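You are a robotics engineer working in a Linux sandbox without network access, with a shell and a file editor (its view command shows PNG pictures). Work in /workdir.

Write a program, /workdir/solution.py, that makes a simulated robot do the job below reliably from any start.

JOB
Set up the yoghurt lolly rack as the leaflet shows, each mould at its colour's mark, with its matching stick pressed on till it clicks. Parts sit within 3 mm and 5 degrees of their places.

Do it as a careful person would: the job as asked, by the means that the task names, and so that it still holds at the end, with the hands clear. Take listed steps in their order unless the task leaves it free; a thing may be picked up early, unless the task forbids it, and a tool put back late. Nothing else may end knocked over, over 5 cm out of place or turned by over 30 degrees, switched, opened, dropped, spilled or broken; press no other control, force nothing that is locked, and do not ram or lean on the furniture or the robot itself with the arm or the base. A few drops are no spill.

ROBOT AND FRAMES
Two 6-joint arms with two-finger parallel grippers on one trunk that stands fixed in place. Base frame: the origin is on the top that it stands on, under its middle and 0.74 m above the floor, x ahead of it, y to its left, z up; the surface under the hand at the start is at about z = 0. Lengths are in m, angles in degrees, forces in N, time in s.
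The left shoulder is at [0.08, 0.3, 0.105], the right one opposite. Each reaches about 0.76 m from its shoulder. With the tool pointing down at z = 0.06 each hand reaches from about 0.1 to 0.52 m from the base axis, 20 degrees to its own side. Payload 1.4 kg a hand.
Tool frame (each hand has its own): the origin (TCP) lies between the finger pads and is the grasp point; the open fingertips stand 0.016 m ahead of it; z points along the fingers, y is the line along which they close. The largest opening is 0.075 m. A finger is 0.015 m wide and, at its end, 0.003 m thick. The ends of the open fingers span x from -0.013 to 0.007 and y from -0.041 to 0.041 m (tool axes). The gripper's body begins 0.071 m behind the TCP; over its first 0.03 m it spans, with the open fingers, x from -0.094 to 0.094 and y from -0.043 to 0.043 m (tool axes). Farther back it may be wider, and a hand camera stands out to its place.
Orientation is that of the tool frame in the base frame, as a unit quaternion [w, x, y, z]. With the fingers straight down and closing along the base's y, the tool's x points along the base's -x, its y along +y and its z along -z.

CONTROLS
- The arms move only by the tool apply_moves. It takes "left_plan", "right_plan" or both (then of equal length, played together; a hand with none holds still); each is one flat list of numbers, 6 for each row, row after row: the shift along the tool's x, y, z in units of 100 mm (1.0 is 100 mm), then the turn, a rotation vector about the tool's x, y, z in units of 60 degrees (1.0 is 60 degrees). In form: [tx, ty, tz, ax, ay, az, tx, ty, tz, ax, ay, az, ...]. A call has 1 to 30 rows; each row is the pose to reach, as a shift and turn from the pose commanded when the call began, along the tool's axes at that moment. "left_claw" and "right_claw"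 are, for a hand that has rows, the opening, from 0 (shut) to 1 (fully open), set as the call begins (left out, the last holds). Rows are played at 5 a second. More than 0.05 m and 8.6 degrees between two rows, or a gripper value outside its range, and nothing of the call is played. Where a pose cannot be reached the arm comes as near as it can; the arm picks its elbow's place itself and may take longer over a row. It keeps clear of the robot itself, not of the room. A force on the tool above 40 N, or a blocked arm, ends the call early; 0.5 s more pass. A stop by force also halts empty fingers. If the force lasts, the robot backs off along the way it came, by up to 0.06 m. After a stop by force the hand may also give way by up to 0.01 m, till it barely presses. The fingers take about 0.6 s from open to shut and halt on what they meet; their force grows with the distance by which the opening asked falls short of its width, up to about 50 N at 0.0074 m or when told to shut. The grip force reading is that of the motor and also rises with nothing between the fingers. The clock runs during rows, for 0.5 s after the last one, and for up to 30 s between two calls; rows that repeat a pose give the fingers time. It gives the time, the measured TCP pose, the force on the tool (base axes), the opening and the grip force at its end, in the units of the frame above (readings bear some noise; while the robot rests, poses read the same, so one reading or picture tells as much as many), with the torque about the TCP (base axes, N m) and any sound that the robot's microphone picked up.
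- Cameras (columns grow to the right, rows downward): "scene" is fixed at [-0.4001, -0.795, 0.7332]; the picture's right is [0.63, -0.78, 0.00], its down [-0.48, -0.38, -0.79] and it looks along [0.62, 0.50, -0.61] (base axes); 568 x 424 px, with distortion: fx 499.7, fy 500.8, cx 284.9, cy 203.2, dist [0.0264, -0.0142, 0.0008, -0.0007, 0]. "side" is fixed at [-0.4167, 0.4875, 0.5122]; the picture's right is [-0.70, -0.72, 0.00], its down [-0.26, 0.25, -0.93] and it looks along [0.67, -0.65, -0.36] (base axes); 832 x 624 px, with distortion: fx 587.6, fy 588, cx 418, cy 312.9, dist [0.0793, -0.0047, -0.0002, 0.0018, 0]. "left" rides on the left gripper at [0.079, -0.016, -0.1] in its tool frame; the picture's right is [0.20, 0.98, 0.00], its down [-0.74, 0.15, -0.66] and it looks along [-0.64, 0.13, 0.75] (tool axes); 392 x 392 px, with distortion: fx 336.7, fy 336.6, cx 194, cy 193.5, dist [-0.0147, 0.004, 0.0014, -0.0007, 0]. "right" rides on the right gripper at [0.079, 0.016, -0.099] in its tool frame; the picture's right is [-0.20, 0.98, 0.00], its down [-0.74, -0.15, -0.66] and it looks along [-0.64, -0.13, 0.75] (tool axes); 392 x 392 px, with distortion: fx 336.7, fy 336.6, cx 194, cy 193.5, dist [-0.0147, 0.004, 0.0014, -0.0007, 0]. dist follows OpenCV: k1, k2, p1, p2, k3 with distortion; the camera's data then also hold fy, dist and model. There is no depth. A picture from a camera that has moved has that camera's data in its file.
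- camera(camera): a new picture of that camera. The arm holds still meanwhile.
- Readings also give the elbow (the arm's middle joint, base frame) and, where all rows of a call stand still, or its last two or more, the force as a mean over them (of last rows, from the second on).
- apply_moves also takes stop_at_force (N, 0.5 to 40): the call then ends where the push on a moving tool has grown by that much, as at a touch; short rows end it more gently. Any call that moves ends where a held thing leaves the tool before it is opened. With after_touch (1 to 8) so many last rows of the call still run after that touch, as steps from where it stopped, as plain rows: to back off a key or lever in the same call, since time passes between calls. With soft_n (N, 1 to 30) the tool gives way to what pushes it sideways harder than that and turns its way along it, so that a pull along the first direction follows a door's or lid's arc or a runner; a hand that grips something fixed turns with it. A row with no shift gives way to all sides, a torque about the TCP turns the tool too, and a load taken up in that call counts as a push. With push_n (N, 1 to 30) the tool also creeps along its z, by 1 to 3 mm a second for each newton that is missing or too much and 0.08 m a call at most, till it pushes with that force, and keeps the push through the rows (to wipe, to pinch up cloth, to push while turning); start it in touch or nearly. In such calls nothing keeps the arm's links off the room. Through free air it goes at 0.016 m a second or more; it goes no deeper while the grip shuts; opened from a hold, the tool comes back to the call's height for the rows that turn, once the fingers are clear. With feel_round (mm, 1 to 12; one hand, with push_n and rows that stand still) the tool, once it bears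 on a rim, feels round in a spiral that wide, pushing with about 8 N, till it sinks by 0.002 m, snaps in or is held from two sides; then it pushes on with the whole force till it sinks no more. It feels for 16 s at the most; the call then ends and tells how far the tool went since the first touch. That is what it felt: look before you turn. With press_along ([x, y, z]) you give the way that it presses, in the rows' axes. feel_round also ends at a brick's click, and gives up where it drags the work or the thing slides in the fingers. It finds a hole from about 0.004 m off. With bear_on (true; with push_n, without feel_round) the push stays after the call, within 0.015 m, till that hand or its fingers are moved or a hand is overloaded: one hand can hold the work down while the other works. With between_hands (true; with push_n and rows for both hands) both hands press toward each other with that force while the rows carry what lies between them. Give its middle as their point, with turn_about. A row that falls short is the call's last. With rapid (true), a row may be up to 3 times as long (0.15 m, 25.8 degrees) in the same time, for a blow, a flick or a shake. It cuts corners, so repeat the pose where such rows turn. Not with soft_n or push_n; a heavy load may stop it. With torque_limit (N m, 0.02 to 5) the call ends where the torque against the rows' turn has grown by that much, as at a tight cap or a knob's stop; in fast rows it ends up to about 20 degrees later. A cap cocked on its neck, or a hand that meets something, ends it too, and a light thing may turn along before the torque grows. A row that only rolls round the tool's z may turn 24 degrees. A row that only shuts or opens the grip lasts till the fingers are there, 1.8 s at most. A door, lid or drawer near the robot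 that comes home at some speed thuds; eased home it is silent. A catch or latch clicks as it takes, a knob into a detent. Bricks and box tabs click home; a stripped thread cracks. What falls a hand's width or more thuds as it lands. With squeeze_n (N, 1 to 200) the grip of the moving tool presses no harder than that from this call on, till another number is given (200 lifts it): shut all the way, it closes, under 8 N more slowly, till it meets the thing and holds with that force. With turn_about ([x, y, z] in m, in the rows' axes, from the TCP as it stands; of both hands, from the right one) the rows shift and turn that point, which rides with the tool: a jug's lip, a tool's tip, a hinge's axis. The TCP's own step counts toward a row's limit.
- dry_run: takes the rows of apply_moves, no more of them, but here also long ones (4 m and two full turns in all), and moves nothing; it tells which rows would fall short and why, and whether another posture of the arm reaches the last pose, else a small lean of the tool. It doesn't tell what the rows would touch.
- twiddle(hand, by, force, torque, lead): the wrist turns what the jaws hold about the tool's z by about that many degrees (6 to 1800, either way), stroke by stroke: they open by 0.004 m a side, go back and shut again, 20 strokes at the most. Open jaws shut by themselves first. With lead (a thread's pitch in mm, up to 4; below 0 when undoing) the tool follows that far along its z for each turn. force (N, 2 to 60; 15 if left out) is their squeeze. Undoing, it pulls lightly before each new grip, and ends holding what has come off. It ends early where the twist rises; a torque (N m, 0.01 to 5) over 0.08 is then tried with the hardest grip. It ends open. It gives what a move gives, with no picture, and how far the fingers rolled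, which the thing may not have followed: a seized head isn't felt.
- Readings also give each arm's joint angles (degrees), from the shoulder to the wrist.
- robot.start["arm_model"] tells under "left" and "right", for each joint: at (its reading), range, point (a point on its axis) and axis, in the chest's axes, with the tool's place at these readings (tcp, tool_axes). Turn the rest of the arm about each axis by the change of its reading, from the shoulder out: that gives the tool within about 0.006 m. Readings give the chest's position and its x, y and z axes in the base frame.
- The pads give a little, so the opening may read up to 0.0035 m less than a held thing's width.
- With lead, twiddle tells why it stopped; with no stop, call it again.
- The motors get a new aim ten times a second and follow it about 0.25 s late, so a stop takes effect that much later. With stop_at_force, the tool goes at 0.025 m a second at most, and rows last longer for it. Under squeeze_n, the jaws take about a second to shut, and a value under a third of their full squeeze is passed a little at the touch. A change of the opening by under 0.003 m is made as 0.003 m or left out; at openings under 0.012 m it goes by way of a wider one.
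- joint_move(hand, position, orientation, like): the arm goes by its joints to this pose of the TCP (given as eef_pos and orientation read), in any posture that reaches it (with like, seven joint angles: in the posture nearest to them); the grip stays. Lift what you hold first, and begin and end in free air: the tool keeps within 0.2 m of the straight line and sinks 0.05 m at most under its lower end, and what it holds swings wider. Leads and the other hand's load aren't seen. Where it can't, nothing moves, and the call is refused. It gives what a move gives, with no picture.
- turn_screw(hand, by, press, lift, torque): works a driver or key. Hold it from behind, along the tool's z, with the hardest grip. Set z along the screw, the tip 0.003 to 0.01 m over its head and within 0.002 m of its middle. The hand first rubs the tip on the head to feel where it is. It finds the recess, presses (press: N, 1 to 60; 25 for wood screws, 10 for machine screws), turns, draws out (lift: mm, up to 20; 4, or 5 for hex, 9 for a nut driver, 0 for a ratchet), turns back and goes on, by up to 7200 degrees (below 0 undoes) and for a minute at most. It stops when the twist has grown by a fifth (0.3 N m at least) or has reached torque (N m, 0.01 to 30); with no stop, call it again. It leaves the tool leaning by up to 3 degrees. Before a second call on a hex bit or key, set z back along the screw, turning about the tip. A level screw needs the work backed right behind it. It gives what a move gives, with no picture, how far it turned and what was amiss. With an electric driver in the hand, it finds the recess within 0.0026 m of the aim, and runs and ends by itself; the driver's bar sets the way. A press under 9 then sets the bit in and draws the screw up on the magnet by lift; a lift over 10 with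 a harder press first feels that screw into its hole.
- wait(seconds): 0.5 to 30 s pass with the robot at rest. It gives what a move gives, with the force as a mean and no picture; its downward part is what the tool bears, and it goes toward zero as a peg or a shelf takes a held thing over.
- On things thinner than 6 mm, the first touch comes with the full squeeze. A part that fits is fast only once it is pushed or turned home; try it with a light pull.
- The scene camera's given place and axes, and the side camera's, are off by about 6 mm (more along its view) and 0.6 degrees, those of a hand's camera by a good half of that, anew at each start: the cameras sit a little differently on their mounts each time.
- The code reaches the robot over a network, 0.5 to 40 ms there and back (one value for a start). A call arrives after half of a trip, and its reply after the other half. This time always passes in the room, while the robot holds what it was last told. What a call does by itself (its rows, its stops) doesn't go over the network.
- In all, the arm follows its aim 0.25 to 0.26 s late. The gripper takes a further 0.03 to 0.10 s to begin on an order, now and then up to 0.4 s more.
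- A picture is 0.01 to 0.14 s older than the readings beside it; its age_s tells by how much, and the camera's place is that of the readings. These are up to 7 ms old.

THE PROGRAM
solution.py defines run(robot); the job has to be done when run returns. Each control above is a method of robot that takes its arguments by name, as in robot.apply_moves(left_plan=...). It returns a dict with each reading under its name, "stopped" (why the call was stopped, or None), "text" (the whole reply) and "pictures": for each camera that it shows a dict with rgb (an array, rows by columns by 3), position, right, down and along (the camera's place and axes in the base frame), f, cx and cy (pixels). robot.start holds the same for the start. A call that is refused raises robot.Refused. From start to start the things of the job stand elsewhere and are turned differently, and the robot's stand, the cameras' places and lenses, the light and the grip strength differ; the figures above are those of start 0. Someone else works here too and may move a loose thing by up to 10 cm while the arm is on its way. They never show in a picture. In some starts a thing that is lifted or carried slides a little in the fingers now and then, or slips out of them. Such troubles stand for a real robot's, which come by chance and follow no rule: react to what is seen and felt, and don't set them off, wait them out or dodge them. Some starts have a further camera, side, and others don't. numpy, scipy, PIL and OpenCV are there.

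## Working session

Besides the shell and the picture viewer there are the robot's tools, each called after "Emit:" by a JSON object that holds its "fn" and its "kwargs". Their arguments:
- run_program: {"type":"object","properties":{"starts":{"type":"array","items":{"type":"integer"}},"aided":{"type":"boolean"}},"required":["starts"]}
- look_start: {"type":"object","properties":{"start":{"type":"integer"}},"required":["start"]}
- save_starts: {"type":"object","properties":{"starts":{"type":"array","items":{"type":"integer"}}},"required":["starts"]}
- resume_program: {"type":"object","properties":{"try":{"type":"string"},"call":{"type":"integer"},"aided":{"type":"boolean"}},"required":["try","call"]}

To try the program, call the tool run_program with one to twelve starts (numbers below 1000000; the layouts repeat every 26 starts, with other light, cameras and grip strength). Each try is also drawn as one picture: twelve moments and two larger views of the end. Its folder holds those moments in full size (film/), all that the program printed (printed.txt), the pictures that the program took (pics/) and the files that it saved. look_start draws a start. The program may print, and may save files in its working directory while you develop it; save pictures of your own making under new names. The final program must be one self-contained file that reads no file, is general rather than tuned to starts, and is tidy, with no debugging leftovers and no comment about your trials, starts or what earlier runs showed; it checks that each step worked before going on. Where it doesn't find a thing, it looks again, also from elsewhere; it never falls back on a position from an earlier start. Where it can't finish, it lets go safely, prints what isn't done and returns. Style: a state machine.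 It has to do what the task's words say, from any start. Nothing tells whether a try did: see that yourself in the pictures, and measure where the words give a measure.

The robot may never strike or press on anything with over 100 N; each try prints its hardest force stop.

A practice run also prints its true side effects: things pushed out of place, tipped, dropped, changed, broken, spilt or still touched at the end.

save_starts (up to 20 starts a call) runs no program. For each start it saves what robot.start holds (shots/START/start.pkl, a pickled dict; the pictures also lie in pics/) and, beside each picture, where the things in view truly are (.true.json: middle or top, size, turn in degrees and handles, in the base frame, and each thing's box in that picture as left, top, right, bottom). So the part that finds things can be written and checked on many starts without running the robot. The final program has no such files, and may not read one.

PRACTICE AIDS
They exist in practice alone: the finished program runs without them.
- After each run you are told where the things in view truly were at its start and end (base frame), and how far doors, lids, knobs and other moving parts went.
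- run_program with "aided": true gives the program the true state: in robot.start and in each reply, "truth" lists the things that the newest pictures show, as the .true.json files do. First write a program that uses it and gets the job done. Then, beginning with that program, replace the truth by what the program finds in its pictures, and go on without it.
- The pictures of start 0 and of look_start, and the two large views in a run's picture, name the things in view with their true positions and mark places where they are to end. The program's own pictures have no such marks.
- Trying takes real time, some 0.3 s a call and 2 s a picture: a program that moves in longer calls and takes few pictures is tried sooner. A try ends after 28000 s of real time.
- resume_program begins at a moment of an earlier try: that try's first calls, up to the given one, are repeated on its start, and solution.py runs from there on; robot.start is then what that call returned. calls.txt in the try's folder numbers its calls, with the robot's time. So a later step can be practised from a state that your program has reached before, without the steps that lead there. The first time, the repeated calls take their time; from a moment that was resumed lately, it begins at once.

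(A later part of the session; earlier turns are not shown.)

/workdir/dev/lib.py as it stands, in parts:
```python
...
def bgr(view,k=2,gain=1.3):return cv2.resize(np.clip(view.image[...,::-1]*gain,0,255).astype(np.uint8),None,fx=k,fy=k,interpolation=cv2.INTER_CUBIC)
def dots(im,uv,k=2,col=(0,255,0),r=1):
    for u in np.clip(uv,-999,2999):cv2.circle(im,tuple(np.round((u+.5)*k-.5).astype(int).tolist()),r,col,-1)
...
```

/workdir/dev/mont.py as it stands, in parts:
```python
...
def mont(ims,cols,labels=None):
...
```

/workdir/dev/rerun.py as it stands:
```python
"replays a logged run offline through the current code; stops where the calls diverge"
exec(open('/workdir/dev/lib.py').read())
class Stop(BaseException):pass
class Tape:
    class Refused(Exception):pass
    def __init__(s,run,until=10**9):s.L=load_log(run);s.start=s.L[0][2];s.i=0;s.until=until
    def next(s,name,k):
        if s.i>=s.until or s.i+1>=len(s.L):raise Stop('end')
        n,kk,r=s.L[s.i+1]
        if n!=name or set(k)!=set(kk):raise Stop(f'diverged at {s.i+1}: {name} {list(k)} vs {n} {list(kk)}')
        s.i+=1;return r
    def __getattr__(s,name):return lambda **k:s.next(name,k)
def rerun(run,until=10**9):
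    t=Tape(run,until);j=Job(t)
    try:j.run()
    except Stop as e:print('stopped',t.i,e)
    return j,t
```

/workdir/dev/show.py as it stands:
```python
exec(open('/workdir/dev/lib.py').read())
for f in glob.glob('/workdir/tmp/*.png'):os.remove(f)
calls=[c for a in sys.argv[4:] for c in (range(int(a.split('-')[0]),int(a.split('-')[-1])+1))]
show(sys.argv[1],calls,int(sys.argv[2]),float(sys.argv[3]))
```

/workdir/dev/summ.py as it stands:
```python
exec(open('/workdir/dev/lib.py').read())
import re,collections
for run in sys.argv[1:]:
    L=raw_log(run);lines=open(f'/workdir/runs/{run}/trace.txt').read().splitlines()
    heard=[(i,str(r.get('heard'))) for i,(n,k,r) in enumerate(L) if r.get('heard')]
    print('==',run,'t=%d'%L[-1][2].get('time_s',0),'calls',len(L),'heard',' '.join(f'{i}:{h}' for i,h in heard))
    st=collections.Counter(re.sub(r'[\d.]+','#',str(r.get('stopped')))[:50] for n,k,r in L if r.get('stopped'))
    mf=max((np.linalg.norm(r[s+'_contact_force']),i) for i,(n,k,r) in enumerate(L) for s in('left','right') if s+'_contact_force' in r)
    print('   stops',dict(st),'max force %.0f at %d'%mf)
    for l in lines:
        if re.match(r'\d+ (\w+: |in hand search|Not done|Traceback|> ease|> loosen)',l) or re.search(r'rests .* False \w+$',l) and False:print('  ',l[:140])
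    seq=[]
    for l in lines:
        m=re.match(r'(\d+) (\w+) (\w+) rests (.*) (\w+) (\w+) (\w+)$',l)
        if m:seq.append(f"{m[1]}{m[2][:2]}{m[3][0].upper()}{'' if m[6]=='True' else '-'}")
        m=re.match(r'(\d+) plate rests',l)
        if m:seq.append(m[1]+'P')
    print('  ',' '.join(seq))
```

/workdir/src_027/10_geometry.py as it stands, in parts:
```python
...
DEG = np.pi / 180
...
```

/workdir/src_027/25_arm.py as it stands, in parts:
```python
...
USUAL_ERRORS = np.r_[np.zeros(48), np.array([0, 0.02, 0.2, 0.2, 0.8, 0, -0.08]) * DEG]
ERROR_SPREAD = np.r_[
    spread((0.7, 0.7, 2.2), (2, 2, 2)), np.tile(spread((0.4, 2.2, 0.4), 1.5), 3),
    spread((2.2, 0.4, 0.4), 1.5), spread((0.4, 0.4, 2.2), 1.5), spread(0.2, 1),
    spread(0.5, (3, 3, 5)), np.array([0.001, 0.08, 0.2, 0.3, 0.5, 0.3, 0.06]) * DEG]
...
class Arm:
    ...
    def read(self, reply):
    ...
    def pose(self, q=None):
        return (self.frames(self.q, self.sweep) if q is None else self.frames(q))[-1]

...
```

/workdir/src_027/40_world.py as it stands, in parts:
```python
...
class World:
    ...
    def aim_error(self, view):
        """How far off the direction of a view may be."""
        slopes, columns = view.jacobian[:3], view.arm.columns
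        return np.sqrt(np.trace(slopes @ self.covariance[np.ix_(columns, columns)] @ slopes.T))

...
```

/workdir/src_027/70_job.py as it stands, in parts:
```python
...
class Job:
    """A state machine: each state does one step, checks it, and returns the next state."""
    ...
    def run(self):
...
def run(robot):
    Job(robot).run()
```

Emit:
{"fn": "run_program", "kwargs": {"starts": [53,104,106,108,110,111,112,113,116,117,119,120]}}

```text
start 53: the program ran to its end; ended at 859 s after 581 calls; force stops 0; side effects: none; picture: runs/027_start53/film.png
truly, at the start (base frame, m): rack base middle [0.239, -0.167, 0.033], turned -96.0 degrees; slotted plate middle [0.377, -0.172, 0.018], turned -87.0 degrees; lolly mould middle [0.111, 0.147, 0.043], turned -18.0 degrees; lolly mould middle [0.314, 0.234, 0.043], turned -175.0 degrees; lolly mould middle [0.117, 0.048, 0.043], turned -114.0 degrees; lolly mould middle [0.241, 0.121, 0.043], turned 20.0 degrees; lolly mould middle [0.321, 0.132, 0.043], turned 150.0 degrees; lolly stick middle [0.29, -0.425, 0.055], turned -90.0 degrees; lolly stick middle [0.107, -0.451, 0.018], turned 44.0 degrees; lolly stick middle [0.356, -0.613, 0.018], turned 76.0 degrees; lolly stick middle [0.1, -0.58, 0.018], turned 18.0 degrees; lolly stick middle [0.36, -0.425, 0.055], turned -90.0 degrees; plate rest middle [0.377, -0.172, 0.007], turned -87.0 degrees; stick block middle [0.29, -0.47, 0.028], turned -90.0 degrees; leaflet middle [0.563, -0.071, 0.133], turned -86.0 degrees
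truly, at the end (base frame, m): rack base middle [0.239, -0.167, 0.033], turned -96.0 degrees; slotted plate middle [0.239, -0.166, 0.054], turned -96.0 degrees; lolly mould middle [0.253, -0.038, 0.049], turned -95.0 degrees; lolly mould middle [0.246, -0.102, 0.049], turned 84.0 degrees; lolly mould middle [0.238, -0.167, 0.049], turned -96.0 degrees; lolly mould middle [0.233, -0.23, 0.049], turned 84.0 degrees; lolly mould middle [0.224, -0.294, 0.049], turned 83.0 degrees; lolly stick middle [0.253, -0.038, 0.084], turned 85.0 degrees; lolly stick middle [0.246, -0.102, 0.084], turned 84.0 degrees; lolly stick middle [0.238, -0.167, 0.084], turned -96.0 degrees; lolly stick middle [0.233, -0.229, 0.084], turned 84.0 degrees; lolly stick middle [0.224, -0.293, 0.084], turned 83.0 degrees; stick block middle [0.29, -0.47, 0.028], turned -90.0 degrees; plate rest middle [0.377, -0.172, 0.007], turned -88.0 degrees
fitted 11 calls 582 wall 2057 cpu 128

start 104: the program ran to its end; ended at 791 s after 555 calls; force stops 0; side effects: none; picture: runs/027_start104/film.png
truly, at the start (base frame, m): rack base middle [0.29, -0.263, 0.033], turned -89.0 degrees; slotted plate middle [0.41, -0.217, 0.018], turned -90.0 degrees; lolly mould middle [0.257, 0.053, 0.043], turned -67.0 degrees; lolly mould middle [0.301, 0.147, 0.043], turned -140.0 degrees; lolly mould middle [0.183, -0.044, 0.043], turned -51.0 degrees; lolly mould middle [0.437, 0.005, 0.043], turned 173.0 degrees; lolly mould middle [0.43, 0.11, 0.043], turned -94.0 degrees; lolly stick middle [0.344, -0.507, 0.055], turned -88.0 degrees; lolly stick middle [0.075, -0.49, 0.018], turned 147.0 degrees; lolly stick middle [0.187, -0.693, 0.018], turned 67.0 degrees; lolly stick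 middle [0.177, -0.436, 0.018], turned -171.0 degrees; lolly stick middle [0.414, -0.505, 0.055], turned -88.0 degrees; plate rest middle [0.41, -0.217, 0.007], turned -90.0 degrees; leaflet middle [0.569, -0.316, 0.133], turned -91.0 degrees; stick block middle [0.346, -0.552, 0.028], turned -88.0 degrees
truly, at the end (base frame, m): rack base middle [0.29, -0.263, 0.033], turned -89.0 degrees; slotted plate middle [0.291, -0.263, 0.054], turned -89.0 degrees; lolly mould middle [0.287, -0.135, 0.049], turned -89.0 degrees; lolly mould middle [0.288, -0.199, 0.049], turned -89.0 degrees; lolly mould middle [0.29, -0.262, 0.049], turned -89.0 degrees; lolly mould middle [0.291, -0.327, 0.049], turned 91.0 degrees; lolly mould middle [0.293, -0.39, 0.049], turned 92.0 degrees; lolly stick middle [0.287, -0.135, 0.085], turned -88.0 degrees; lolly stick middle [0.288, -0.2, 0.084], turned 91.0 degrees; lolly stick middle [0.29, -0.262, 0.084], turned 91.0 degrees; lolly stick middle [0.291, -0.327, 0.084], turned 91.0 degrees; lolly stick middle [0.293, -0.39, 0.084], turned -88.0 degrees; stick block middle [0.346, -0.552, 0.028], turned -88.0 degrees; plate rest middle [0.41, -0.217, 0.007], turned -90.0 degrees; leaflet middle [0.569, -0.316, 0.133], turned -91.0 degrees
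fitted 11 calls 556 wall 1852 cpu 144

start 106: the program ran to its end; ended at 789 s after 579 calls; force stops 0; side effects: none; picture: runs/027_start106/film.png
truly, at the start (base frame, m): rack base middle [0.285, -0.243, 0.033], turned -89.0 degrees; slotted plate middle [0.392, -0.219, 0.018], turned -91.0 degrees; lolly mould middle [0.2, 0.099, 0.043], turned -120.0 degrees; lolly mould middle [0.156, 0.17, 0.043], turned -5.0 degrees; lolly mould middle [0.152, -0.023, 0.043], turned 165.0 degrees; lolly mould middle [0.278, 0.006, 0.043], turned -26.0 degrees; lolly mould middle [0.38, 0.034, 0.043], turned 163.0 degrees; lolly stick middle [0.304, -0.487, 0.055], turned -91.0 degrees; lolly stick middle [0.064, -0.469, 0.018], turned -53.0 degrees; lolly stick middle [0.264, -0.732, 0.018], turned 161.0 degrees; lolly stick middle [0.092, -0.59, 0.018], turned -88.0 degrees; lolly stick middle [0.406, -0.492, 0.054], turned 23.0 degrees; plate rest middle [0.392, -0.219, 0.007], turned -91.0 degrees; leaflet middle [0.555, -0.299, 0.133], turned -90.0 degrees; stick block middle [0.304, -0.532, 0.028], turned -91.0 degrees
truly, at the end (base frame, m): rack base middle [0.285, -0.243, 0.033], turned -89.0 degrees; slotted plate middle [0.286, -0.243, 0.054], turned -89.0 degrees; lolly mould middle [0.283, -0.115, 0.049], turned -88.0 degrees; lolly mould middle [0.284, -0.178, 0.049], turned -89.0 degrees; lolly mould middle [0.285, -0.243, 0.049], turned 91.0 degrees; lolly mould middle [0.287, -0.306, 0.049], turned -89.0 degrees; lolly mould middle [0.289, -0.37, 0.049], turned 92.0 degrees; lolly stick middle [0.283, -0.114, 0.084], turned -88.0 degrees; lolly stick middle [0.284, -0.178, 0.084], turned 91.0 degrees; lolly stick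 middle [0.285, -0.243, 0.084], turned 91.0 degrees; lolly stick middle [0.287, -0.306, 0.084], turned 92.0 degrees; lolly stick middle [0.289, -0.37, 0.084], turned 92.0 degrees; stick block middle [0.304, -0.532, 0.028], turned -91.0 degrees; plate rest middle [0.392, -0.219, 0.007], turned -91.0 degrees; leaflet middle [0.555, -0.299, 0.133], turned -90.0 degrees
fitted 11 calls 580 wall 1973 cpu 121

start 108: the program ran to its end; ended at 821 s after 580 calls; force stops 0; side effects: none; picture: runs/027_start108/film.png
truly, at the start (base frame, m): rack base middle [0.276, 0.083, 0.033], turned -93.0 degrees; slotted plate middle [0.401, 0.051, 0.018], turned -92.0 degrees; lolly mould middle [0.21, 0.415, 0.043], turned -73.0 degrees; lolly mould middle [0.417, 0.426, 0.043], turned -81.0 degrees; lolly mould middle [0.134, 0.177, 0.043], turned 171.0 degrees; lolly mould middle [0.277, 0.369, 0.043], turned -12.0 degrees; lolly mould middle [0.421, 0.282, 0.043], turned 81.0 degrees; lolly stick middle [0.29, -0.225, 0.055], turned -90.0 degrees; lolly stick middle [0.147, -0.243, 0.014], turned -33.0 degrees; lolly stick middle [0.343, -0.354, 0.053], turned -50.0 degrees; lolly stick middle [0.24, -0.452, 0.018], turned -34.0 degrees; lolly stick middle [0.554, -0.184, 0.018], turned -35.0 degrees; stick block middle [0.29, -0.27, 0.028], turned -90.0 degrees; leaflet middle [0.571, 0.126, 0.133], turned -92.0 degrees; plate rest middle [0.401, 0.051, 0.007], turned -92.0 degrees
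truly, at the end (base frame, m): rack base middle [0.276, 0.083, 0.033], turned -93.0 degrees; slotted plate middle [0.277, 0.084, 0.054], turned -93.0 degrees; lolly mould middle [0.283, 0.211, 0.049], turned -93.0 degrees; lolly mould middle [0.28, 0.148, 0.049], turned -93.0 degrees; lolly mould middle [0.276, 0.083, 0.049], turned 87.0 degrees; lolly mould middle [0.273, 0.02, 0.049], turned -93.0 degrees; lolly mould middle [0.269, -0.044, 0.049], turned 87.0 degrees; lolly stick middle [0.283, 0.211, 0.084], turned -93.0 degrees; lolly stick middle [0.28, 0.148, 0.084], turned -93.0 degrees; lolly stick middle [0.276, 0.084, 0.084], turned 87.0 degrees; lolly stick middle [0.273, 0.02, 0.084], turned 87.0 degrees; lolly stick middle [0.269, -0.044, 0.085], turned 87.0 degrees; stick block middle [0.29, -0.27, 0.028], turned -90.0 degrees
fitted 11 calls 581 wall 1970 cpu 124

start 110: the program ran to its end; ended at 733 s after 513 calls; force stops 0; side effects: none; picture: runs/027_start110/film.png
truly, at the start (base frame, m): rack base middle [0.201, -0.101, 0.033], turned -96.0 degrees; slotted plate middle [0.348, -0.064, 0.018], turned -96.0 degrees; lolly mould middle [0.217, 0.363, 0.043], turned 26.0 degrees; lolly mould middle [0.322, 0.384, 0.043], turned -10.0 degrees; lolly mould middle [0.185, 0.162, 0.043], turned -4.0 degrees; lolly mould middle [0.351, 0.171, 0.043], turned -136.0 degrees; lolly mould middle [0.269, 0.278, 0.043], turned -19.0 degrees; lolly stick middle [0.389, -0.33, 0.055], turned -87.0 degrees; lolly stick middle [0.259, -0.381, 0.021], turned -24.0 degrees; lolly stick middle [0.393, -0.42, 0.055], turned -87.0 degrees; lolly stick middle [0.309, -0.564, 0.018], turned 62.0 degrees; lolly stick middle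 [0.492, -0.375, 0.054], turned -46.0 degrees; stick block middle [0.391, -0.375, 0.028], turned -87.0 degrees; leaflet middle [0.581, -0.011, 0.133], turned -91.0 degrees; plate rest middle [0.348, -0.064, 0.007], turned -96.0 degrees
truly, at the end (base frame, m): rack base middle [0.201, -0.101, 0.033], turned -96.0 degrees; slotted plate middle [0.202, -0.101, 0.054], turned -96.0 degrees; lolly mould middle [0.215, 0.026, 0.049], turned 84.0 degrees; lolly mould middle [0.209, -0.037, 0.049], turned -96.0 degrees; lolly mould middle [0.202, -0.101, 0.049], turned -96.0 degrees; lolly mould middle [0.196, -0.165, 0.049], turned 84.0 degrees; lolly mould middle [0.189, -0.228, 0.049], turned -96.0 degrees; lolly stick middle [0.215, 0.027, 0.084], turned -96.0 degrees; lolly stick middle [0.209, -0.038, 0.084], turned 84.0 degrees; lolly stick middle [0.202, -0.1, 0.085], turned 84.0 degrees; lolly stick middle [0.196, -0.166, 0.084], turned 84.0 degrees; lolly stick middle [0.189, -0.227, 0.084], turned -95.0 degrees; stick block middle [0.391, -0.375, 0.028], turned -87.0 degrees; plate rest middle [0.348, -0.064, 0.007], turned -96.0 degrees
fitted 11 calls 514 wall 1738 cpu 102

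start 111: the program ran to its end; ended at 1185 s after 722 calls; force stops 0; side effects: none; picture: runs/027_start111/film.png
truly, at the start (base frame, m): rack base middle [0.238, -0.196, 0.033], turned -84.0 degrees; slotted plate middle [0.372, -0.219, 0.018], turned -86.0 degrees; lolly mould middle [0.12, 0.165, 0.043], turned -15.0 degrees; lolly mould middle [0.285, 0.239, 0.043], turned 58.0 degrees; lolly mould middle [0.114, 0.019, 0.043], turned -76.0 degrees; lolly mould middle [0.316, 0.066, 0.043], turned 122.0 degrees; lolly mould middle [0.419, 0.071, 0.043], turned -28.0 degrees; lolly stick middle [0.366, -0.511, 0.055], turned -92.0 degrees; lolly stick middle [0.258, -0.477, 0.018], turned -56.0 degrees; lolly stick middle [0.279, -0.681, 0.018], turned 122.0 degrees; lolly stick middle [0.083, -0.47, 0.018], turned -119.0 degrees; lolly stick middle [0.491, -0.546, 0.021], turned -30.0 degrees; plate rest middle [0.372, -0.219, 0.007], turned -86.0 degrees; leaflet middle [0.583, -0.222, 0.133], turned -90.0 degrees; stick block middle [0.364, -0.556, 0.028], turned -92.0 degrees
truly, at the end (base frame, m): rack base middle [0.238, -0.196, 0.033], turned -84.0 degrees; slotted plate middle [0.239, -0.196, 0.054], turned -84.0 degrees; lolly mould middle [0.224, -0.069, 0.049], turned -83.0 degrees; lolly mould middle [0.23, -0.132, 0.049], turned -84.0 degrees; lolly mould middle [0.238, -0.196, 0.049], turned -83.0 degrees; lolly mould middle [0.245, -0.26, 0.049], turned 96.0 degrees; lolly mould middle [0.253, -0.324, 0.049], turned -84.0 degrees; lolly stick middle [0.223, -0.069, 0.085], turned 97.0 degrees; lolly stick middle [0.23, -0.131, 0.084], turned 96.0 degrees; lolly stick middle [0.238, -0.195, 0.084], turned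 97.0 degrees; lolly stick middle [0.245, -0.26, 0.084], turned 97.0 degrees; lolly stick middle [0.253, -0.323, 0.084], turned 97.0 degrees; stick block middle [0.363, -0.556, 0.028], turned -92.0 degrees; plate rest middle [0.372, -0.219, 0.007], turned -86.0 degrees; leaflet middle [0.584, -0.221, 0.133], turned -90.0 degrees
fitted 11 calls 723 wall 2551 cpu 291

start 112: the program ran to its end; ended at 856 s after 570 calls; force stops 0; side effects: none; picture: runs/027_start112/film.png
truly, at the start (base frame, m): rack base middle [0.216, -0.191, 0.033], turned -88.0 degrees; slotted plate middle [0.341, -0.158, 0.018], turned -92.0 degrees; lolly mould middle [0.274, 0.272, 0.043], turned -65.0 degrees; lolly mould middle [0.325, 0.076, 0.043], turned 39.0 degrees; lolly mould middle [0.142, 0.067, 0.043], turned -151.0 degrees; lolly mould middle [0.214, 0.075, 0.043], turned 106.0 degrees; lolly mould middle [0.445, 0.141, 0.043], turned -57.0 degrees; lolly stick middle [0.363, -0.487, 0.055], turned -96.0 degrees; lolly stick middle [0.116, -0.406, 0.021], turned 101.0 degrees; lolly stick middle [0.128, -0.68, 0.018], turned -176.0 degrees; lolly stick middle [-0.02, -0.412, 0.018], turned 48.0 degrees; lolly stick middle [0.445, -0.461, 0.054], turned 163.0 degrees; leaflet middle [0.507, -0.193, 0.133], turned -87.0 degrees; plate rest middle [0.341, -0.158, 0.007], turned -92.0 degrees; stick block middle [0.358, -0.532, 0.028], turned -96.0 degrees
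truly, at the end (base frame, m): rack base middle [0.216, -0.191, 0.033], turned -88.0 degrees; slotted plate middle [0.216, -0.191, 0.054], turned -88.0 degrees; lolly mould middle [0.213, -0.063, 0.049], turned -89.0 degrees; lolly mould middle [0.214, -0.128, 0.049], turned 92.0 degrees; lolly mould middle [0.216, -0.191, 0.049], turned -88.0 degrees; lolly mould middle [0.217, -0.255, 0.049], turned 92.0 degrees; lolly mould middle [0.221, -0.32, 0.049], turned 92.0 degrees; lolly stick middle [0.213, -0.062, 0.084], turned 91.0 degrees; lolly stick middle [0.214, -0.128, 0.084], turned -88.0 degrees; lolly stick middle [0.217, -0.191, 0.084], turned 91.0 degrees; lolly stick middle [0.217, -0.256, 0.084], turned -88.0 degrees; lolly stick middle [0.22, -0.32, 0.084], turned 91.0 degrees; stick block middle [0.358, -0.532, 0.028], turned -96.0 degrees; plate rest middle [0.342, -0.158, 0.007], turned -92.0 degrees; leaflet middle [0.507, -0.193, 0.133], turned -87.0 degrees
fitted 11 calls 571 wall 2029 cpu 137

start 113: the program ran to its end; ended at 792 s after 525 calls; force stops 0; side effects: none; picture: runs/027_start113/film.png
truly, at the start (base frame, m): rack base middle [0.286, 0.231, 0.033], turned -90.0 degrees; slotted plate middle [0.395, 0.25, 0.018], turned -90.0 degrees; lolly mould middle [0.052, 0.587, 0.043], turned -170.0 degrees; lolly mould middle [0.276, 0.652, 0.043], turned 133.0 degrees; lolly mould middle [0.111, 0.478, 0.043], turned 158.0 degrees; lolly mould middle [0.202, 0.485, 0.043], turned -70.0 degrees; lolly mould middle [0.36, 0.537, 0.043], turned -107.0 degrees; lolly stick middle [0.278, 0.021, 0.023], turned -58.0 degrees; lolly stick middle [0.059, 0.125, 0.018], turned 121.0 degrees; lolly stick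 middle [0.331, -0.143, 0.055], turned -82.0 degrees; lolly stick middle [0.158, -0.148, 0.018], turned -25.0 degrees; lolly stick middle [0.375, -0.007, 0.054], turned 137.0 degrees; plate rest middle [0.395, 0.25, 0.007], turned -90.0 degrees; leaflet middle [0.565, 0.269, 0.133], turned -94.0 degrees; stick block middle [0.325, -0.098, 0.028], turned -82.0 degrees
truly, at the end (base frame, m): rack base middle [0.286, 0.231, 0.033], turned -90.0 degrees; slotted plate middle [0.287, 0.23, 0.054], turned -90.0 degrees; lolly mould middle [0.287, 0.359, 0.049], turned -90.0 degrees; lolly mould middle [0.287, 0.295, 0.049], turned 90.0 degrees; lolly mould middle [0.286, 0.231, 0.049], turned 90.0 degrees; lolly mould middle [0.286, 0.167, 0.049], turned 90.0 degrees; lolly mould middle [0.287, 0.102, 0.049], turned 89.0 degrees; lolly stick middle [0.287, 0.358, 0.085], turned 90.0 degrees; lolly stick middle [0.287, 0.295, 0.084], turned 89.0 degrees; lolly stick middle [0.286, 0.23, 0.084], turned -90.0 degrees; lolly stick middle [0.286, 0.166, 0.084], turned 90.0 degrees; lolly stick middle [0.287, 0.101, 0.084], turned 90.0 degrees; plate rest middle [0.395, 0.25, 0.007], turned -90.0 degrees; leaflet middle [0.565, 0.269, 0.133], turned -94.0 degrees; stick block middle [0.325, -0.098, 0.028], turned -82.0 degrees
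fitted 11 calls 526 wall 1928 cpu 109

start 116: the program ran to its end; ended at 889 s after 577 calls; force stops 0; side effects: none; picture: runs/027_start116/film.png
truly, at the start (base frame, m): rack base middle [0.22, -0.217, 0.033], turned 98.0 degrees; slotted plate middle [0.365, -0.193, 0.018], turned -96.0 degrees; lolly mould middle [0.135, 0.153, 0.043], turned -8.0 degrees; lolly mould middle [0.367, 0.112, 0.043], turned -96.0 degrees; lolly mould middle [0.167, 0.028, 0.043], turned -20.0 degrees; lolly mould middle [0.236, 0.089, 0.043], turned -94.0 degrees; lolly mould middle [0.368, 0.037, 0.043], turned 92.0 degrees; lolly stick middle [0.343, -0.544, 0.055], turned -80.0 degrees; lolly stick middle [0.104, -0.491, 0.018], turned 27.0 degrees; lolly stick middle [0.335, -0.675, 0.054], turned 56.0 degrees; lolly stick middle [0.05, -0.617, 0.018], turned -104.0 degrees; lolly stick middle [0.508, -0.582, 0.014], turned -79.0 degrees; leaflet middle [0.555, -0.27, 0.133], turned -91.0 degrees; plate rest middle [0.365, -0.193, 0.007], turned -96.0 degrees; stick block middle [0.351, -0.589, 0.028], turned -80.0 degrees
truly, at the end (base frame, m): rack base middle [0.22, -0.217, 0.033], turned 98.0 degrees; slotted plate middle [0.22, -0.217, 0.054], turned -82.0 degrees; lolly mould middle [0.202, -0.09, 0.049], turned -82.0 degrees; lolly mould middle [0.21, -0.154, 0.049], turned -82.0 degrees; lolly mould middle [0.221, -0.218, 0.049], turned 98.0 degrees; lolly mould middle [0.229, -0.28, 0.049], turned -82.0 degrees; lolly mould middle [0.239, -0.344, 0.049], turned -82.0 degrees; lolly stick middle [0.202, -0.09, 0.085], turned 98.0 degrees; lolly stick middle [0.211, -0.154, 0.084], turned 98.0 degrees; lolly stick middle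 [0.22, -0.217, 0.084], turned 98.0 degrees; lolly stick middle [0.229, -0.281, 0.084], turned 98.0 degrees; lolly stick middle [0.239, -0.344, 0.084], turned -81.0 degrees; stick block middle [0.351, -0.589, 0.028], turned -80.0 degrees; plate rest middle [0.365, -0.193, 0.007], turned -96.0 degrees; leaflet middle [0.555, -0.27, 0.133], turned -91.0 degrees
fitted 11 calls 578 wall 2054 cpu 145

start 117: the program ran to its end; ended at 814 s after 577 calls; force stops 0; side effects: none; picture: runs/027_start117/film.png
truly, at the start (base frame, m): rack base middle [0.381, -0.207, 0.033], turned -46.0 degrees; slotted plate middle [0.49, -0.131, 0.018], turned -45.0 degrees; lolly mould middle [0.017, -0.172, 0.043], turned 0.0 degrees; lolly mould middle [0.114, 0.163, 0.043], turned -51.0 degrees; lolly mould middle [0.108, -0.067, 0.043], turned 6.0 degrees; lolly mould middle [0.212, -0.02, 0.043], turned -168.0 degrees; lolly mould middle [0.257, 0.025, 0.043], turned -66.0 degrees; lolly stick middle [0.576, -0.378, 0.055], turned -45.0 degrees; lolly stick middle [0.351, -0.424, 0.018], turned -116.0 degrees; lolly stick middle [0.667, -0.465, 0.054], turned -157.0 degrees; lolly stick middle [0.578, -0.542, 0.018], turned -103.0 degrees; lolly stick middle [0.722, -0.272, 0.018], turned -136.0 degrees; leaflet middle [0.564, 0.029, 0.133], turned -43.0 degrees; stick block middle [0.608, -0.41, 0.028], turned -45.0 degrees
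truly, at the end (base frame, m): rack base middle [0.381, -0.207, 0.033], turned -46.0 degrees; slotted plate middle [0.382, -0.207, 0.054], turned -46.0 degrees; lolly mould middle [0.292, -0.115, 0.049], turned -46.0 degrees; lolly mould middle [0.337, -0.162, 0.049], turned 134.0 degrees; lolly mould middle [0.383, -0.207, 0.049], turned -46.0 degrees; lolly mould middle [0.426, -0.254, 0.049], turned 134.0 degrees; lolly mould middle [0.471, -0.3, 0.049], turned 134.0 degrees; lolly stick middle [0.293, -0.115, 0.084], turned -46.0 degrees; lolly stick middle [0.337, -0.162, 0.084], turned 134.0 degrees; lolly stick middle [0.383, -0.208, 0.085], turned 134.0 degrees; lolly stick middle [0.427, -0.254, 0.084], turned 134.0 degrees; lolly stick middle [0.472, -0.3, 0.084], turned 134.0 degrees; plate rest middle [0.49, -0.131, 0.007], turned -45.0 degrees; stick block middle [0.608, -0.41, 0.028], turned -45.0 degrees
fitted 11 calls 578 wall 1947 cpu 127

start 119: the program ran to its end; ended at 799 s after 553 calls; force stops 0; side effects: none; picture: runs/027_start119/film.png
truly, at the start (base frame, m): rack base middle [0.165, -0.051, 0.033], turned -89.0 degrees; slotted plate middle [0.363, -0.04, 0.018], turned -86.0 degrees; lolly mould middle [0.231, 0.258, 0.043], turned -19.0 degrees; lolly mould middle [0.312, 0.294, 0.043], turned 33.0 degrees; lolly mould middle [0.259, 0.107, 0.043], turned -158.0 degrees; lolly mould middle [0.334, 0.218, 0.043], turned -67.0 degrees; lolly mould middle [0.493, 0.269, 0.043], turned 97.0 degrees; lolly stick middle [0.291, -0.319, 0.055], turned -91.0 degrees; lolly stick middle [0.221, -0.318, 0.055], turned -91.0 degrees; lolly stick middle [0.157, -0.513, 0.018], turned -163.0 degrees; lolly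 stick middle [0.219, -0.408, 0.055], turned -91.0 degrees; lolly stick middle [0.512, -0.361, 0.018], turned -133.0 degrees; stick block middle [0.29, -0.364, 0.028], turned -91.0 degrees; leaflet middle [0.56, -0.063, 0.133], turned -87.0 degrees; plate rest middle [0.363, -0.04, 0.007], turned -86.0 degrees
truly, at the end (base frame, m): rack base middle [0.165, -0.051, 0.033], turned -89.0 degrees; slotted plate middle [0.166, -0.05, 0.054], turned -89.0 degrees; lolly mould middle [0.163, 0.077, 0.049], turned -89.0 degrees; lolly mould middle [0.164, 0.014, 0.049], turned -90.0 degrees; lolly mould middle [0.165, -0.051, 0.049], turned 91.0 degrees; lolly mould middle [0.167, -0.114, 0.049], turned -89.0 degrees; lolly mould middle [0.168, -0.179, 0.049], turned 91.0 degrees; lolly stick middle [0.162, 0.078, 0.084], turned 91.0 degrees; lolly stick middle [0.164, 0.014, 0.084], turned 91.0 degrees; lolly stick middle [0.165, -0.051, 0.084], turned 91.0 degrees; lolly stick middle [0.167, -0.114, 0.085], turned -89.0 degrees; lolly stick middle [0.168, -0.179, 0.085], turned 91.0 degrees; stick block middle [0.29, -0.364, 0.028], turned -91.0 degrees; plate rest middle [0.363, -0.04, 0.007], turned -86.0 degrees
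fitted 11 calls 554 wall 1931 cpu 119

start 120: the program ran to its end; ended at 1009 s after 353 calls; force stops 0; side effects: none; picture: runs/027_start120/film.png
truly, at the start (base frame, m): rack base middle [0.22, 0.3, 0.033], turned -90.0 degrees; slotted plate middle [0.332, 0.305, 0.018], turned -90.0 degrees; lolly mould middle [0.133, 0.618, 0.043], turned -14.0 degrees; lolly mould middle [0.427, 0.545, 0.043], turned 85.0 degrees; lolly mould middle [-0.029, 0.508, 0.043], turned -50.0 degrees; lolly mould middle [0.276, 0.559, 0.043], turned 147.0 degrees; lolly mould middle [0.342, 0.648, 0.043], turned -34.0 degrees; lolly stick middle [0.204, 0.045, 0.055], turned -102.0 degrees; lolly stick middle [0.095, 0.033, 0.053], turned 98.0 degrees; lolly stick middle [0.31, -0.177, 0.018], turned -140.0 degrees; lolly stick middle [0.147, -0.187, 0.018], turned 171.0 degrees; lolly stick middle [0.392, -0.042, 0.021], turned -107.0 degrees; leaflet middle [0.5, 0.206, 0.133], turned -91.0 degrees; plate rest middle [0.332, 0.305, 0.007], turned -90.0 degrees; stick block middle [0.194, 0.001, 0.028], turned -102.0 degrees
truly, at the end (base frame, m): rack base middle [0.22, 0.3, 0.033], turned -90.0 degrees; slotted plate middle [0.332, 0.305, 0.018], turned -89.0 degrees; lolly mould middle [0.133, 0.618, 0.043], turned -14.0 degrees; lolly mould middle [0.427, 0.545, 0.043], turned 85.0 degrees; lolly mould middle [-0.029, 0.508, 0.043], turned -50.0 degrees; lolly mould middle [0.276, 0.559, 0.043], turned 147.0 degrees; lolly mould middle [0.342, 0.648, 0.043], turned -34.0 degrees; lolly stick middle [0.204, 0.045, 0.055], turned -102.0 degrees; lolly stick middle [0.095, 0.033, 0.053], turned 98.0 degrees; lolly stick middle [0.31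, -0.177, 0.018], turned -140.0 degrees; lolly stick middle [0.147, -0.187, 0.018], turned 171.0 degrees; lolly stick middle [0.392, -0.042, 0.021], turned -107.0 degrees; plate rest middle [0.332, 0.305, 0.007], turned -90.0 degrees; leaflet middle [0.5, 0.206, 0.133], turned -91.0 degrees; stick block middle [0.194, 0.001, 0.028], turned -102.0 degrees
fitted 0 calls 354 wall 2059 cpu 598
```

```bash
cd /workdir; python dev/summ.py $(ls runs | grep ^027) | cut -c1-260; grep -v " press " runs/027_start120/trace.txt | head -50 | cut -c1-150
```

```text
== 027_start104 t=791 calls 556 heard 324:snap 397:snap 470:snap 504:snap 542:snap
   stops {} max force 10 at 323
   84P 121piM 159orM 192yeM 225brM 258blM 290orS- 330orS 362yeS- 403yeS 435brS- 476brS 510piS 548blS
== 027_start106 t=789 calls 580 heard 346:snap 420:snap 493:snap 529:snap 567:snap
   stops {'stopped in row # (right hand): the force on the to': 4} max force 15 at 345
   231 > ease blue mould r None
   242 > ease blue mould r None
   253 > ease blue mould r None
   264 > ease blue mould r None
   275 > ease blue mould r None
   63P 100piM 140orM 172yeM 203brM 280blM- 310blM 352orS 383yeS- 426yeS 457brS- 499brS 535piS 573blS
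== 027_start108 t=821 calls 581 heard 332:snap 372:snap 452:snap 491:snap 526:thud 567:snap
   stops {'stopped in row # (left hand): the force on the too': 2, 'stopped in row # (left hand): the held thing left ': 1, 'stopped in row # (right hand): the held thing left': 1} max force 18 at 427
   244 take: the hand met something on its way to the orange stick
   264 in hand search orange stick True
   295 carry: the left arm was stopped: stopped in row 11 (left hand): the held thing left the tool; the commanded pose is now the measured one
   443 > loosen pink stick l 623.0
   526 carry: the right arm was stopped: stopped in row 9 (right hand): the held thing left the tool; the commanded pose is now the measured on
   63P 96piM 128orM 163yeM 198brM 232blM 282orS- 338brS 378blS 434piS- 458piS 497yeS 573orS
== 027_start110 t=732 calls 514 heard 324:snap 383:snap 423:snap 463:snap 501:snap
   stops {} max force 11 at 423
   67P 99piM 137orM 170yeM 208brM 241blM- 276blM 330orS 389brS 429piS 469yeS 507blS
== 027_start111 t=1185 calls 723 heard 355:snap 427:snap 493:snap 597:snap 710:snap
   stops {'stopped in row # (right hand): the force on the to': 2} max force 37 at 572
   68 survey: the right arm fell short
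   512 in hand search blue stick True
   512 carry: no way to move the blue stick
   516 carry: no way to move the blue stick
   519 carry: no way to move the blue stick
   522 carry: no way to move the blue stick
   525 carry: no way to move the blue stick
   528 carry: no way to move the blue stick
   589 > loosen pink stick l 912.4
   111P 145piM 181orM 218yeM 253brM 285blM- 318blM 361orS 392yeS- 433yeS 462brS- 499brS 578piS- 603piS 677blS- 716blS
== 027_start112 t=855 calls 571 heard 346:snap 413:snap 484:snap 522:snap 558:snap
   stops {'stopped in row # (right hand): the force on the to': 4} max force 12 at 484
   139 > ease orange mould r None
   219 > ease brown mould r None
   75P 109piM 155orM 190yeM 235brM 264blM- 299blM 352orS 380yeS- 419yeS 490brS 528piS 564blS
== 027_start113 t=792 calls 526 heard 276:snap 340:snap 410:snap 479:snap 513:snap
   stops {'stopped in row # (left hand): the force on the too': 1} max force 35 at 455
   365 take: the brown stick does not show in the other hand
   469 > loosen yellow stick l 718.4
   66P 95piM 126orM 159yeM 193brM 227blM 282piS 309orS- 346orS 416brS 461yeS- 485yeS 519blS
== 027_start116 t=889 calls 578 heard 305:snap 340:thud 421:snap 489:snap 527:snap 563:snap
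   stops {'stopped in row # (right hand): the held thing left': 1, 'stopped in row # (right hand): the force on the to': 3, 'stopped in row # (left hand): the held thing left ': 1} max force 19 at 381
   51 align: the right hand met something
   340 carry: the left arm was stopped: stopped in row 13 (left hand): the held thing left the tool; the commanded pose is now the measured one
   382 take: the hand met something on its way to the brown stick
   98piM 134orM 168yeM 205brM- 239brM 277blM 311orS 427brS 458blS- 495blS 533piS 569yeS
== 027_start117 t=814 calls 578 heard 311:snap 383:snap 454:snap 495:snap 564:snap
   stops {'stopped in row # (right hand): the force on the to': 3} max force 10 at 383
   97 > ease pink mould r None
   515 in hand search yellow stick True
   67P 113piM 151orM 183yeM 219brM 256blM 284orS- 317orS 348brS- 389brS 419blS- 460blS 501piS 570yeS
== 027_start119 t=798 calls 554 heard 306:snap 403:snap 444:snap 485:snap 540:snap
   stops {'stopped in row # (left hand): the force on the too': 2} max force 22 at 379
   23 survey: the right arm fell short
   194 > ease brown mould l None
   205 > ease brown mould l None
   397 > loosen blue stick r 550.6
   508 reach: the brown stick is not where it was
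   62P 97piM 130orM 163yeM 221brM 258blM 312yeS 387blS- 409blS 450piS 491orS 546brS
== 027_start120 t=1009 calls 354 heard 
   stops {} max force 9 at 168
   109 > ease plate l None
   120 > ease plate l None
   131 > ease plate l None
   142 > ease plate l None
   153 > ease plate l None
   164 > ease plate l None
   175 > ease plate l None
   175 ease: the plate does not go onto its posts
   179 carry: no way to move the plate
   183 carry: no way to move the plate
   215 reach: the plate is not where it was
   227 reach: the plate is not where it was
   236 reach: the plate is not where it was
   244 reach: the plate is not where it was
   256 reach: the plate is not where it was
   264 reach: the plate is not where it was
   277 take: the jaws missed the plate
   289 reach: the plate is not where it was
   301 reach: the plate is not where it was
   310 reach: the plate is not where it was
   323 reach: the plate is not where it was
   337 take: the jaws missed the plate
   348 reach: the plate is not where it was
   353 Not done: plate, pink mould, orange mould, yellow mould, brown mould, blue mould, pink stick, orange stick, yellow stick, brown stick, b
   204P
== 027_start53 t=859 calls 582 heard 365:snap 428:snap 495:snap 534:snap 571:snap
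   stops {} max force 11 at 365
   69P 102piM 136orM 171yeM 201brM- 235brM 266blM- 300blM 330orS- 371orS 434yeS 460brS- 501brS 540piS 577blS
0 > survey None None 0.0
14 found leaflet [0.404 0.224 0.   ] up 1.00 None
14 found block [ 0.201  0.009 -0.   ] up 1.00 None
14 found pink mould [ 0.117  0.625 -0.   ] up 1.00 None
14 found orange mould [ 0.414  0.561 -0.   ] up 1.00 None
14 found yellow stick [ 0.264 -0.172  0.016] up -0.01 None
14 found brown mould [ 0.256  0.576 -0.   ] up 1.00 None
14 found brown stick [ 0.174 -0.17   0.017] up -0.00 None
14 found blue mould [ 0.317  0.67  -0.   ] up 1.00 None
16 found blue stick [ 0.356 -0.037  0.015] up -0.37 None
31 found yellow stick [ 0.29  -0.154  0.015] up -0.02 moved 0
33 found pink stick [0.167 0.054 0.058] up 0.99 None
33 found orange mould [0.381 0.612 0.   ] up 1.00 moved 0
35 found base [ 0.145  0.298 -0.   ] up 1.00 None
35 found yellow stick [ 0.285 -0.157  0.014] up 0.02 moved 0
37 found block [ 0.154  0.004 -0.   ] up 1.00 moved 99
37 found orange stick [0.05  0.026 0.061] up 0.99 None
39 found yellow stick [ 0.283 -0.155  0.016] up 0.00 moved 0
41 found pink stick [0.159 0.049 0.063] up 1.00 moved 0
41 found yellow stick [ 0.284 -0.156  0.016] up 0.00 moved 0
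51 found yellow mould [-0.066  0.505  0.   ] up 1.00 None
63 > locate plate None None
69 plan 9.3 left [ 2. 21. 19.] [-0.1  0.  -1. ] 16 skew 0 [0.15 0.3  0.05]
69 > reach plate l None
74 > take plate l None
77 plate taken [ 0.3 -0.2 -0.2 -0.8 -1.  -0.6] gap 15.6 True
79 > carry plate l 585.6
80 first look [ 0.3  0.1 -0.1 -0.2  0.2 -0.5] (np.int64(146), np.float64(0.93))
80 plan 6.3 left [ 3. 21. 18.] [-0.1 -0.  -1. ] 16 skew 0 [0.15 0.3  0.05]
93 goal clearance [-4.21730343]
94 > align plate l 623.3
99 > lower plate l 627.8
109 plate down [ 1.3 -0.3 -0.2 -0.3  4.6 22.8]
109 > ease plate l None
110 > lower plate l 635.9
120 plate down [ 0.7 -0.5 -0.2  0.1  3.3 19.5]
120 > ease plate l None
121 > lower plate l 645.2
131 plate down [ 0.7 -0.5 -0.4 -0.3  2.4 17.8]
131 > ease plate l None
132 > lower plate l 653.8
142 plate down [ 0.4 -0.1 -0.4  1.5  1.7 16.8]
142 > ease plate l None
143 > lower plate l 662.6
153 plate down [ 1.5 -1.1  0.3 -1.5  1.8 16.4]
153 > ease plate l None
154 > lower plate l 671.2
164 plate down [ 0.8 -0.6  0.8 -0.5 -0.6 12.9]
164 > ease plate l None
165 > lower plate l 679.8
```

```bash
cd /workdir && python dev/show.py 027_start120 5 0.8 1-41; ls -la runs/027_start120/log.pkl
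```

```text
-rw-r--r-- 1 agent agent 25944258 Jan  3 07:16 runs/027_start120/log.pkl
```

View /workdir/tmp/a.png

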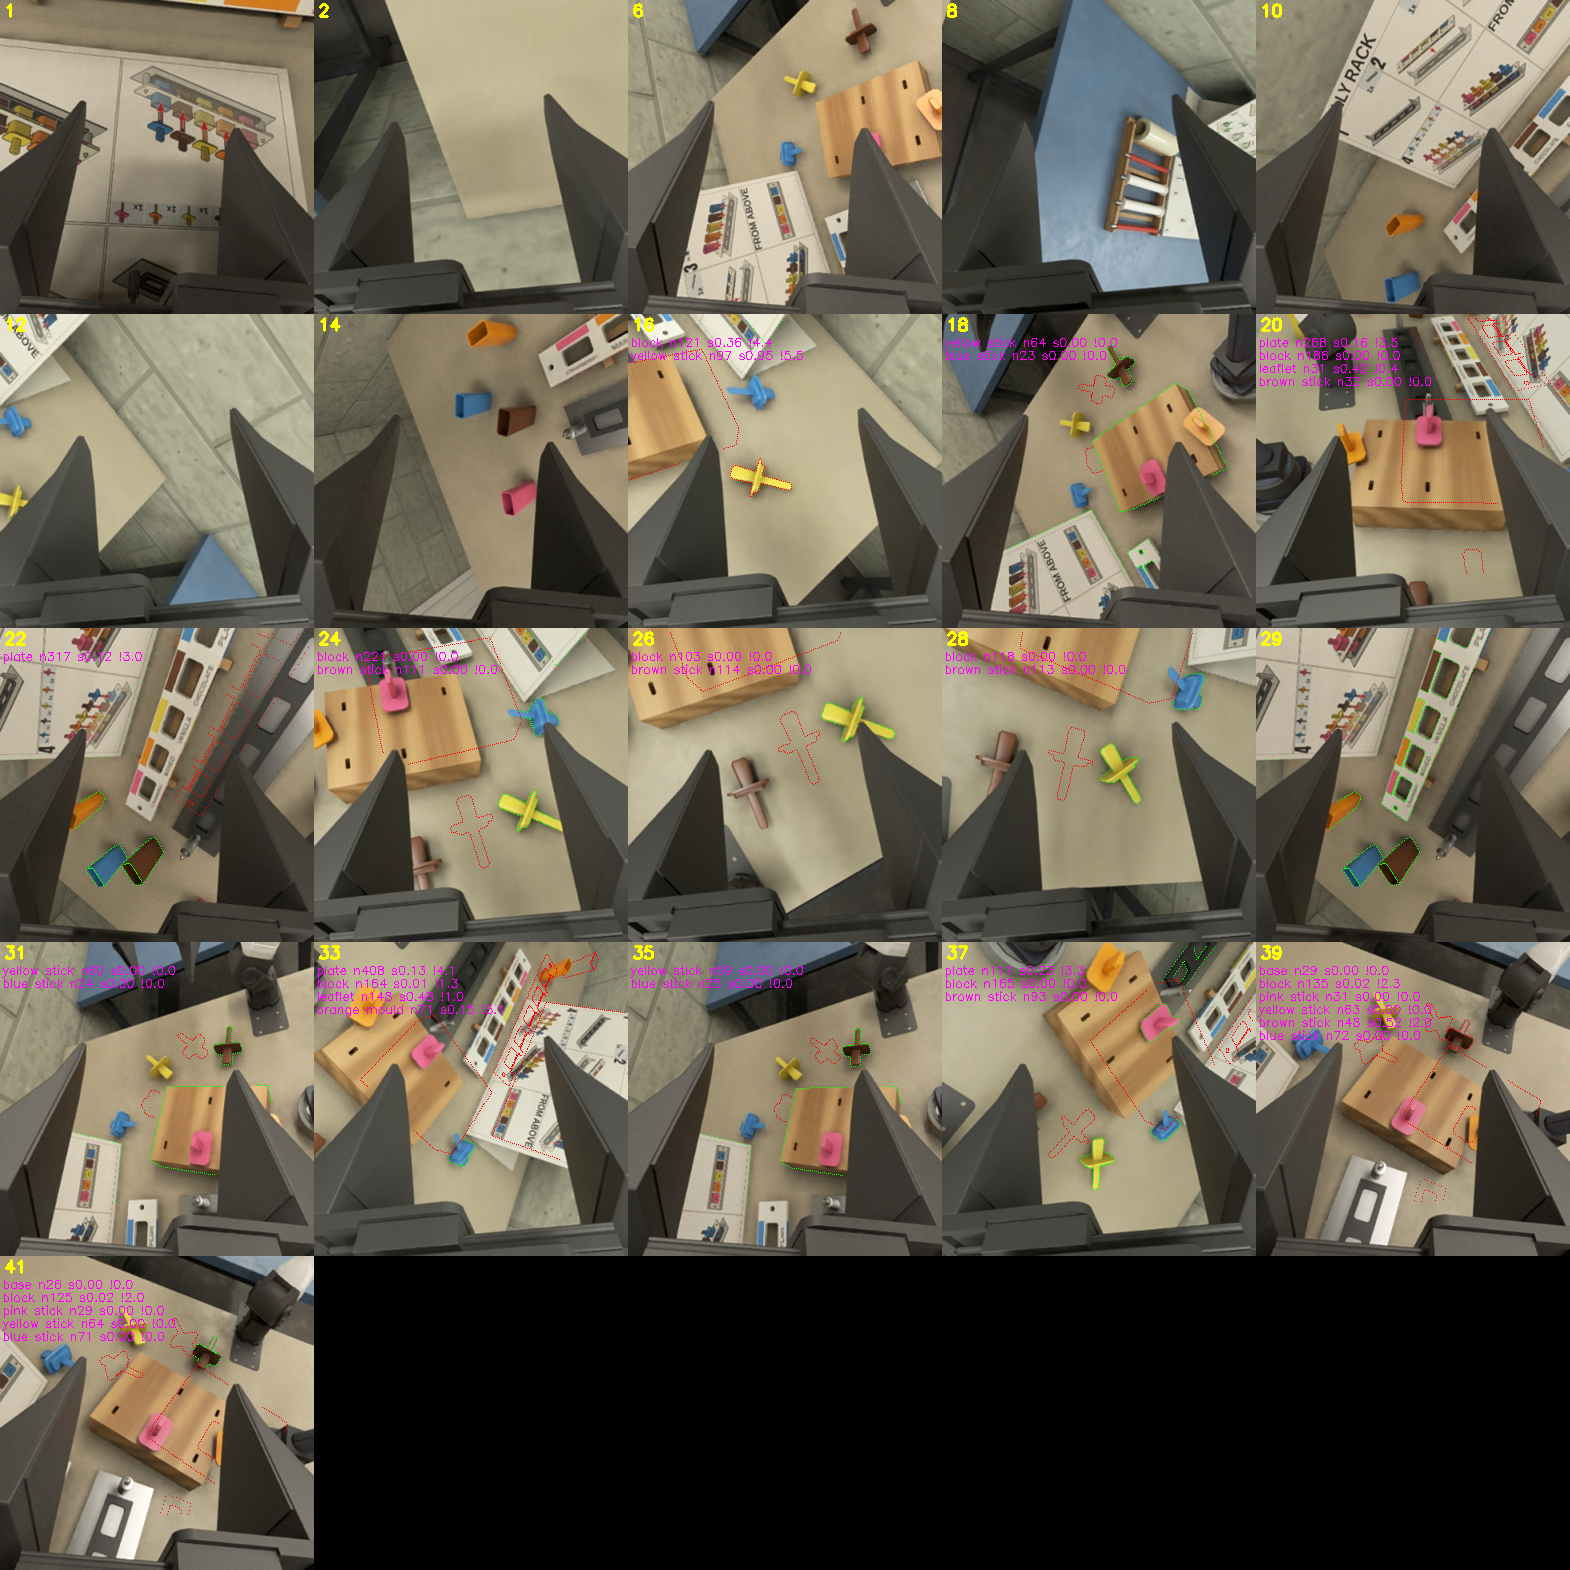

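```bash
cd /workdir && cat > dev/r120.py <<'EOF'
exec(open('/workdir/dev/rerun.py').read())
_p=print
t=Tape(sys.argv[1],int(sys.argv[2]));j=Job(t);w=j.world;ids={}
_rec=World.record;ims=[];labs=[]
def rec(w,fit,place):
    _rec(w,fit,place)
    th=next((x for x in w.things if x.place is place),None) if place else None
    if th:
        _p(t.i,'view',ids[fit.view],fit.view.arm.side[0],th.name,'n%d s%.2f show%.2f !%.1f'%(fit.count,fit.share,fit.showing,fit.surprise),place.pose[:3,3],'aim %.1f'%(w.aim_error(fit.view)/DEG),'chi',[round(float(np.sum(((a.errors-USUAL_ERRORS)/ERROR_SPREAD)**2))) for a in w.arms])
        im=bgr(fit.view,.8);dots(im,fit.pixels,.8,r=0);ims.append(im);labs.append(ids[fit.view])
World.record=rec
_add=World.add_view
def add(w,p,a):
    v=_add(w,p,a);ids[v]=t.i;return v
World.add_view=add
try:j.run()
except Stop as e:_p(t.i,e)
_p([(ids[v],round(v.weight or 0,2)) for v in w.views])
cv2.imwrite('/workdir/tmp/a.png',mont(ims[:20],5,labs[:20]))
EOF
python dev/r120.py 027_start120 18
```

```text
14 view 10 l plate n195 s0.96 show0.48 !3.6 [0.318 0.276 0.002] aim 5.7 chi [4, 5]
14 view 6 l plate n43 s0.95 show0.11 !1.3 [0.328 0.305 0.014] aim 3.3 chi [7, 5]
14 view 14 l plate n128 s0.99 show0.31 !1.6 [0.332 0.31  0.014] aim 2.8 chi [9, 5]
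14 view 6 l leaflet n67 s1.00 show0.22 !4.9 [ 0.401  0.21  -0.001] aim 2.5 chi [10, 5]
14 view 10 l leaflet n113 s1.00 show0.38 !2.9 [ 0.4    0.209 -0.   ] aim 2.4 chi [10, 5]
14 view 12 r leaflet n38 s0.95 show0.13 !2.5 [0.399 0.211 0.   ] aim 5.7 chi [11, 5]
14 view 6 l block n151 s0.89 show0.73 !3.7 [ 0.204  0.01  -0.003] aim 1.5 chi [12, 10]
14 view 14 l pink mould n94 s0.94 show0.89 !0.9 [ 0.118  0.626 -0.001] aim 1.5 chi [12, 10]
14 view 14 l orange mould n113 s0.96 show1.00 !2.5 [ 0.415  0.563 -0.001] aim 1.5 chi [13, 10]
14 view 10 l orange mould n99 s0.96 show1.00 !1.0 [ 0.414  0.562 -0.   ] aim 1.4 chi [13, 11]
14 view 12 r yellow stick n28 s0.86 show0.31 !2.7 [ 0.262 -0.173  0.002] aim 1.8 chi [13, 11]
14 view 14 l brown mould n110 s0.87 show1.00 !1.2 [ 0.256  0.577 -0.   ] aim 1.3 chi [14, 12]
14 view 6 l brown stick n78 s0.92 show1.00 !0.9 [ 0.174 -0.17   0.017] aim 1.3 chi [14, 12]
14 view 14 l blue mould n105 s0.89 show1.00 !1.3 [ 0.317  0.672 -0.002] aim 1.3 chi [14, 12]
16 view 16 r leaflet n18 s0.89 show0.06 !4.4 [0.405 0.231 0.   ] aim 2.0 chi [15, 13]
16 view 16 r blue stick n67 s0.99 show0.86 !4.8 [ 0.358 -0.035 -0.007] aim 1.4 chi [16, 25]
18 view 18 l plate n48 s0.98 show0.12 !0.6 [0.329 0.346 0.014] aim 1.0 chi [21, 33]
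18 view 18 l block n170 s0.84 show0.86 !1.0 [ 0.228  0.028 -0.   ] aim 1.0 chi [21, 34]
18 view 18 l leaflet n52 s1.00 show0.17 !0.6 [0.411 0.257 0.   ] aim 1.0 chi [21, 34]
18 view 18 l brown stick n73 s0.82 show1.00 !0.6 [ 0.205 -0.158  0.017] aim 1.0 chi [21, 34]
18 end
[(1, np.float64(0.97)), (2, np.float64(0.95)), (6, np.float64(0.97)), (8, np.float64(0.93)), (10, np.float64(0.73)), (12, np.float64(0.89)), (14, np.float64(0.87)), (16, np.float64(0.91)), (18, np.float64(0.96))]
```

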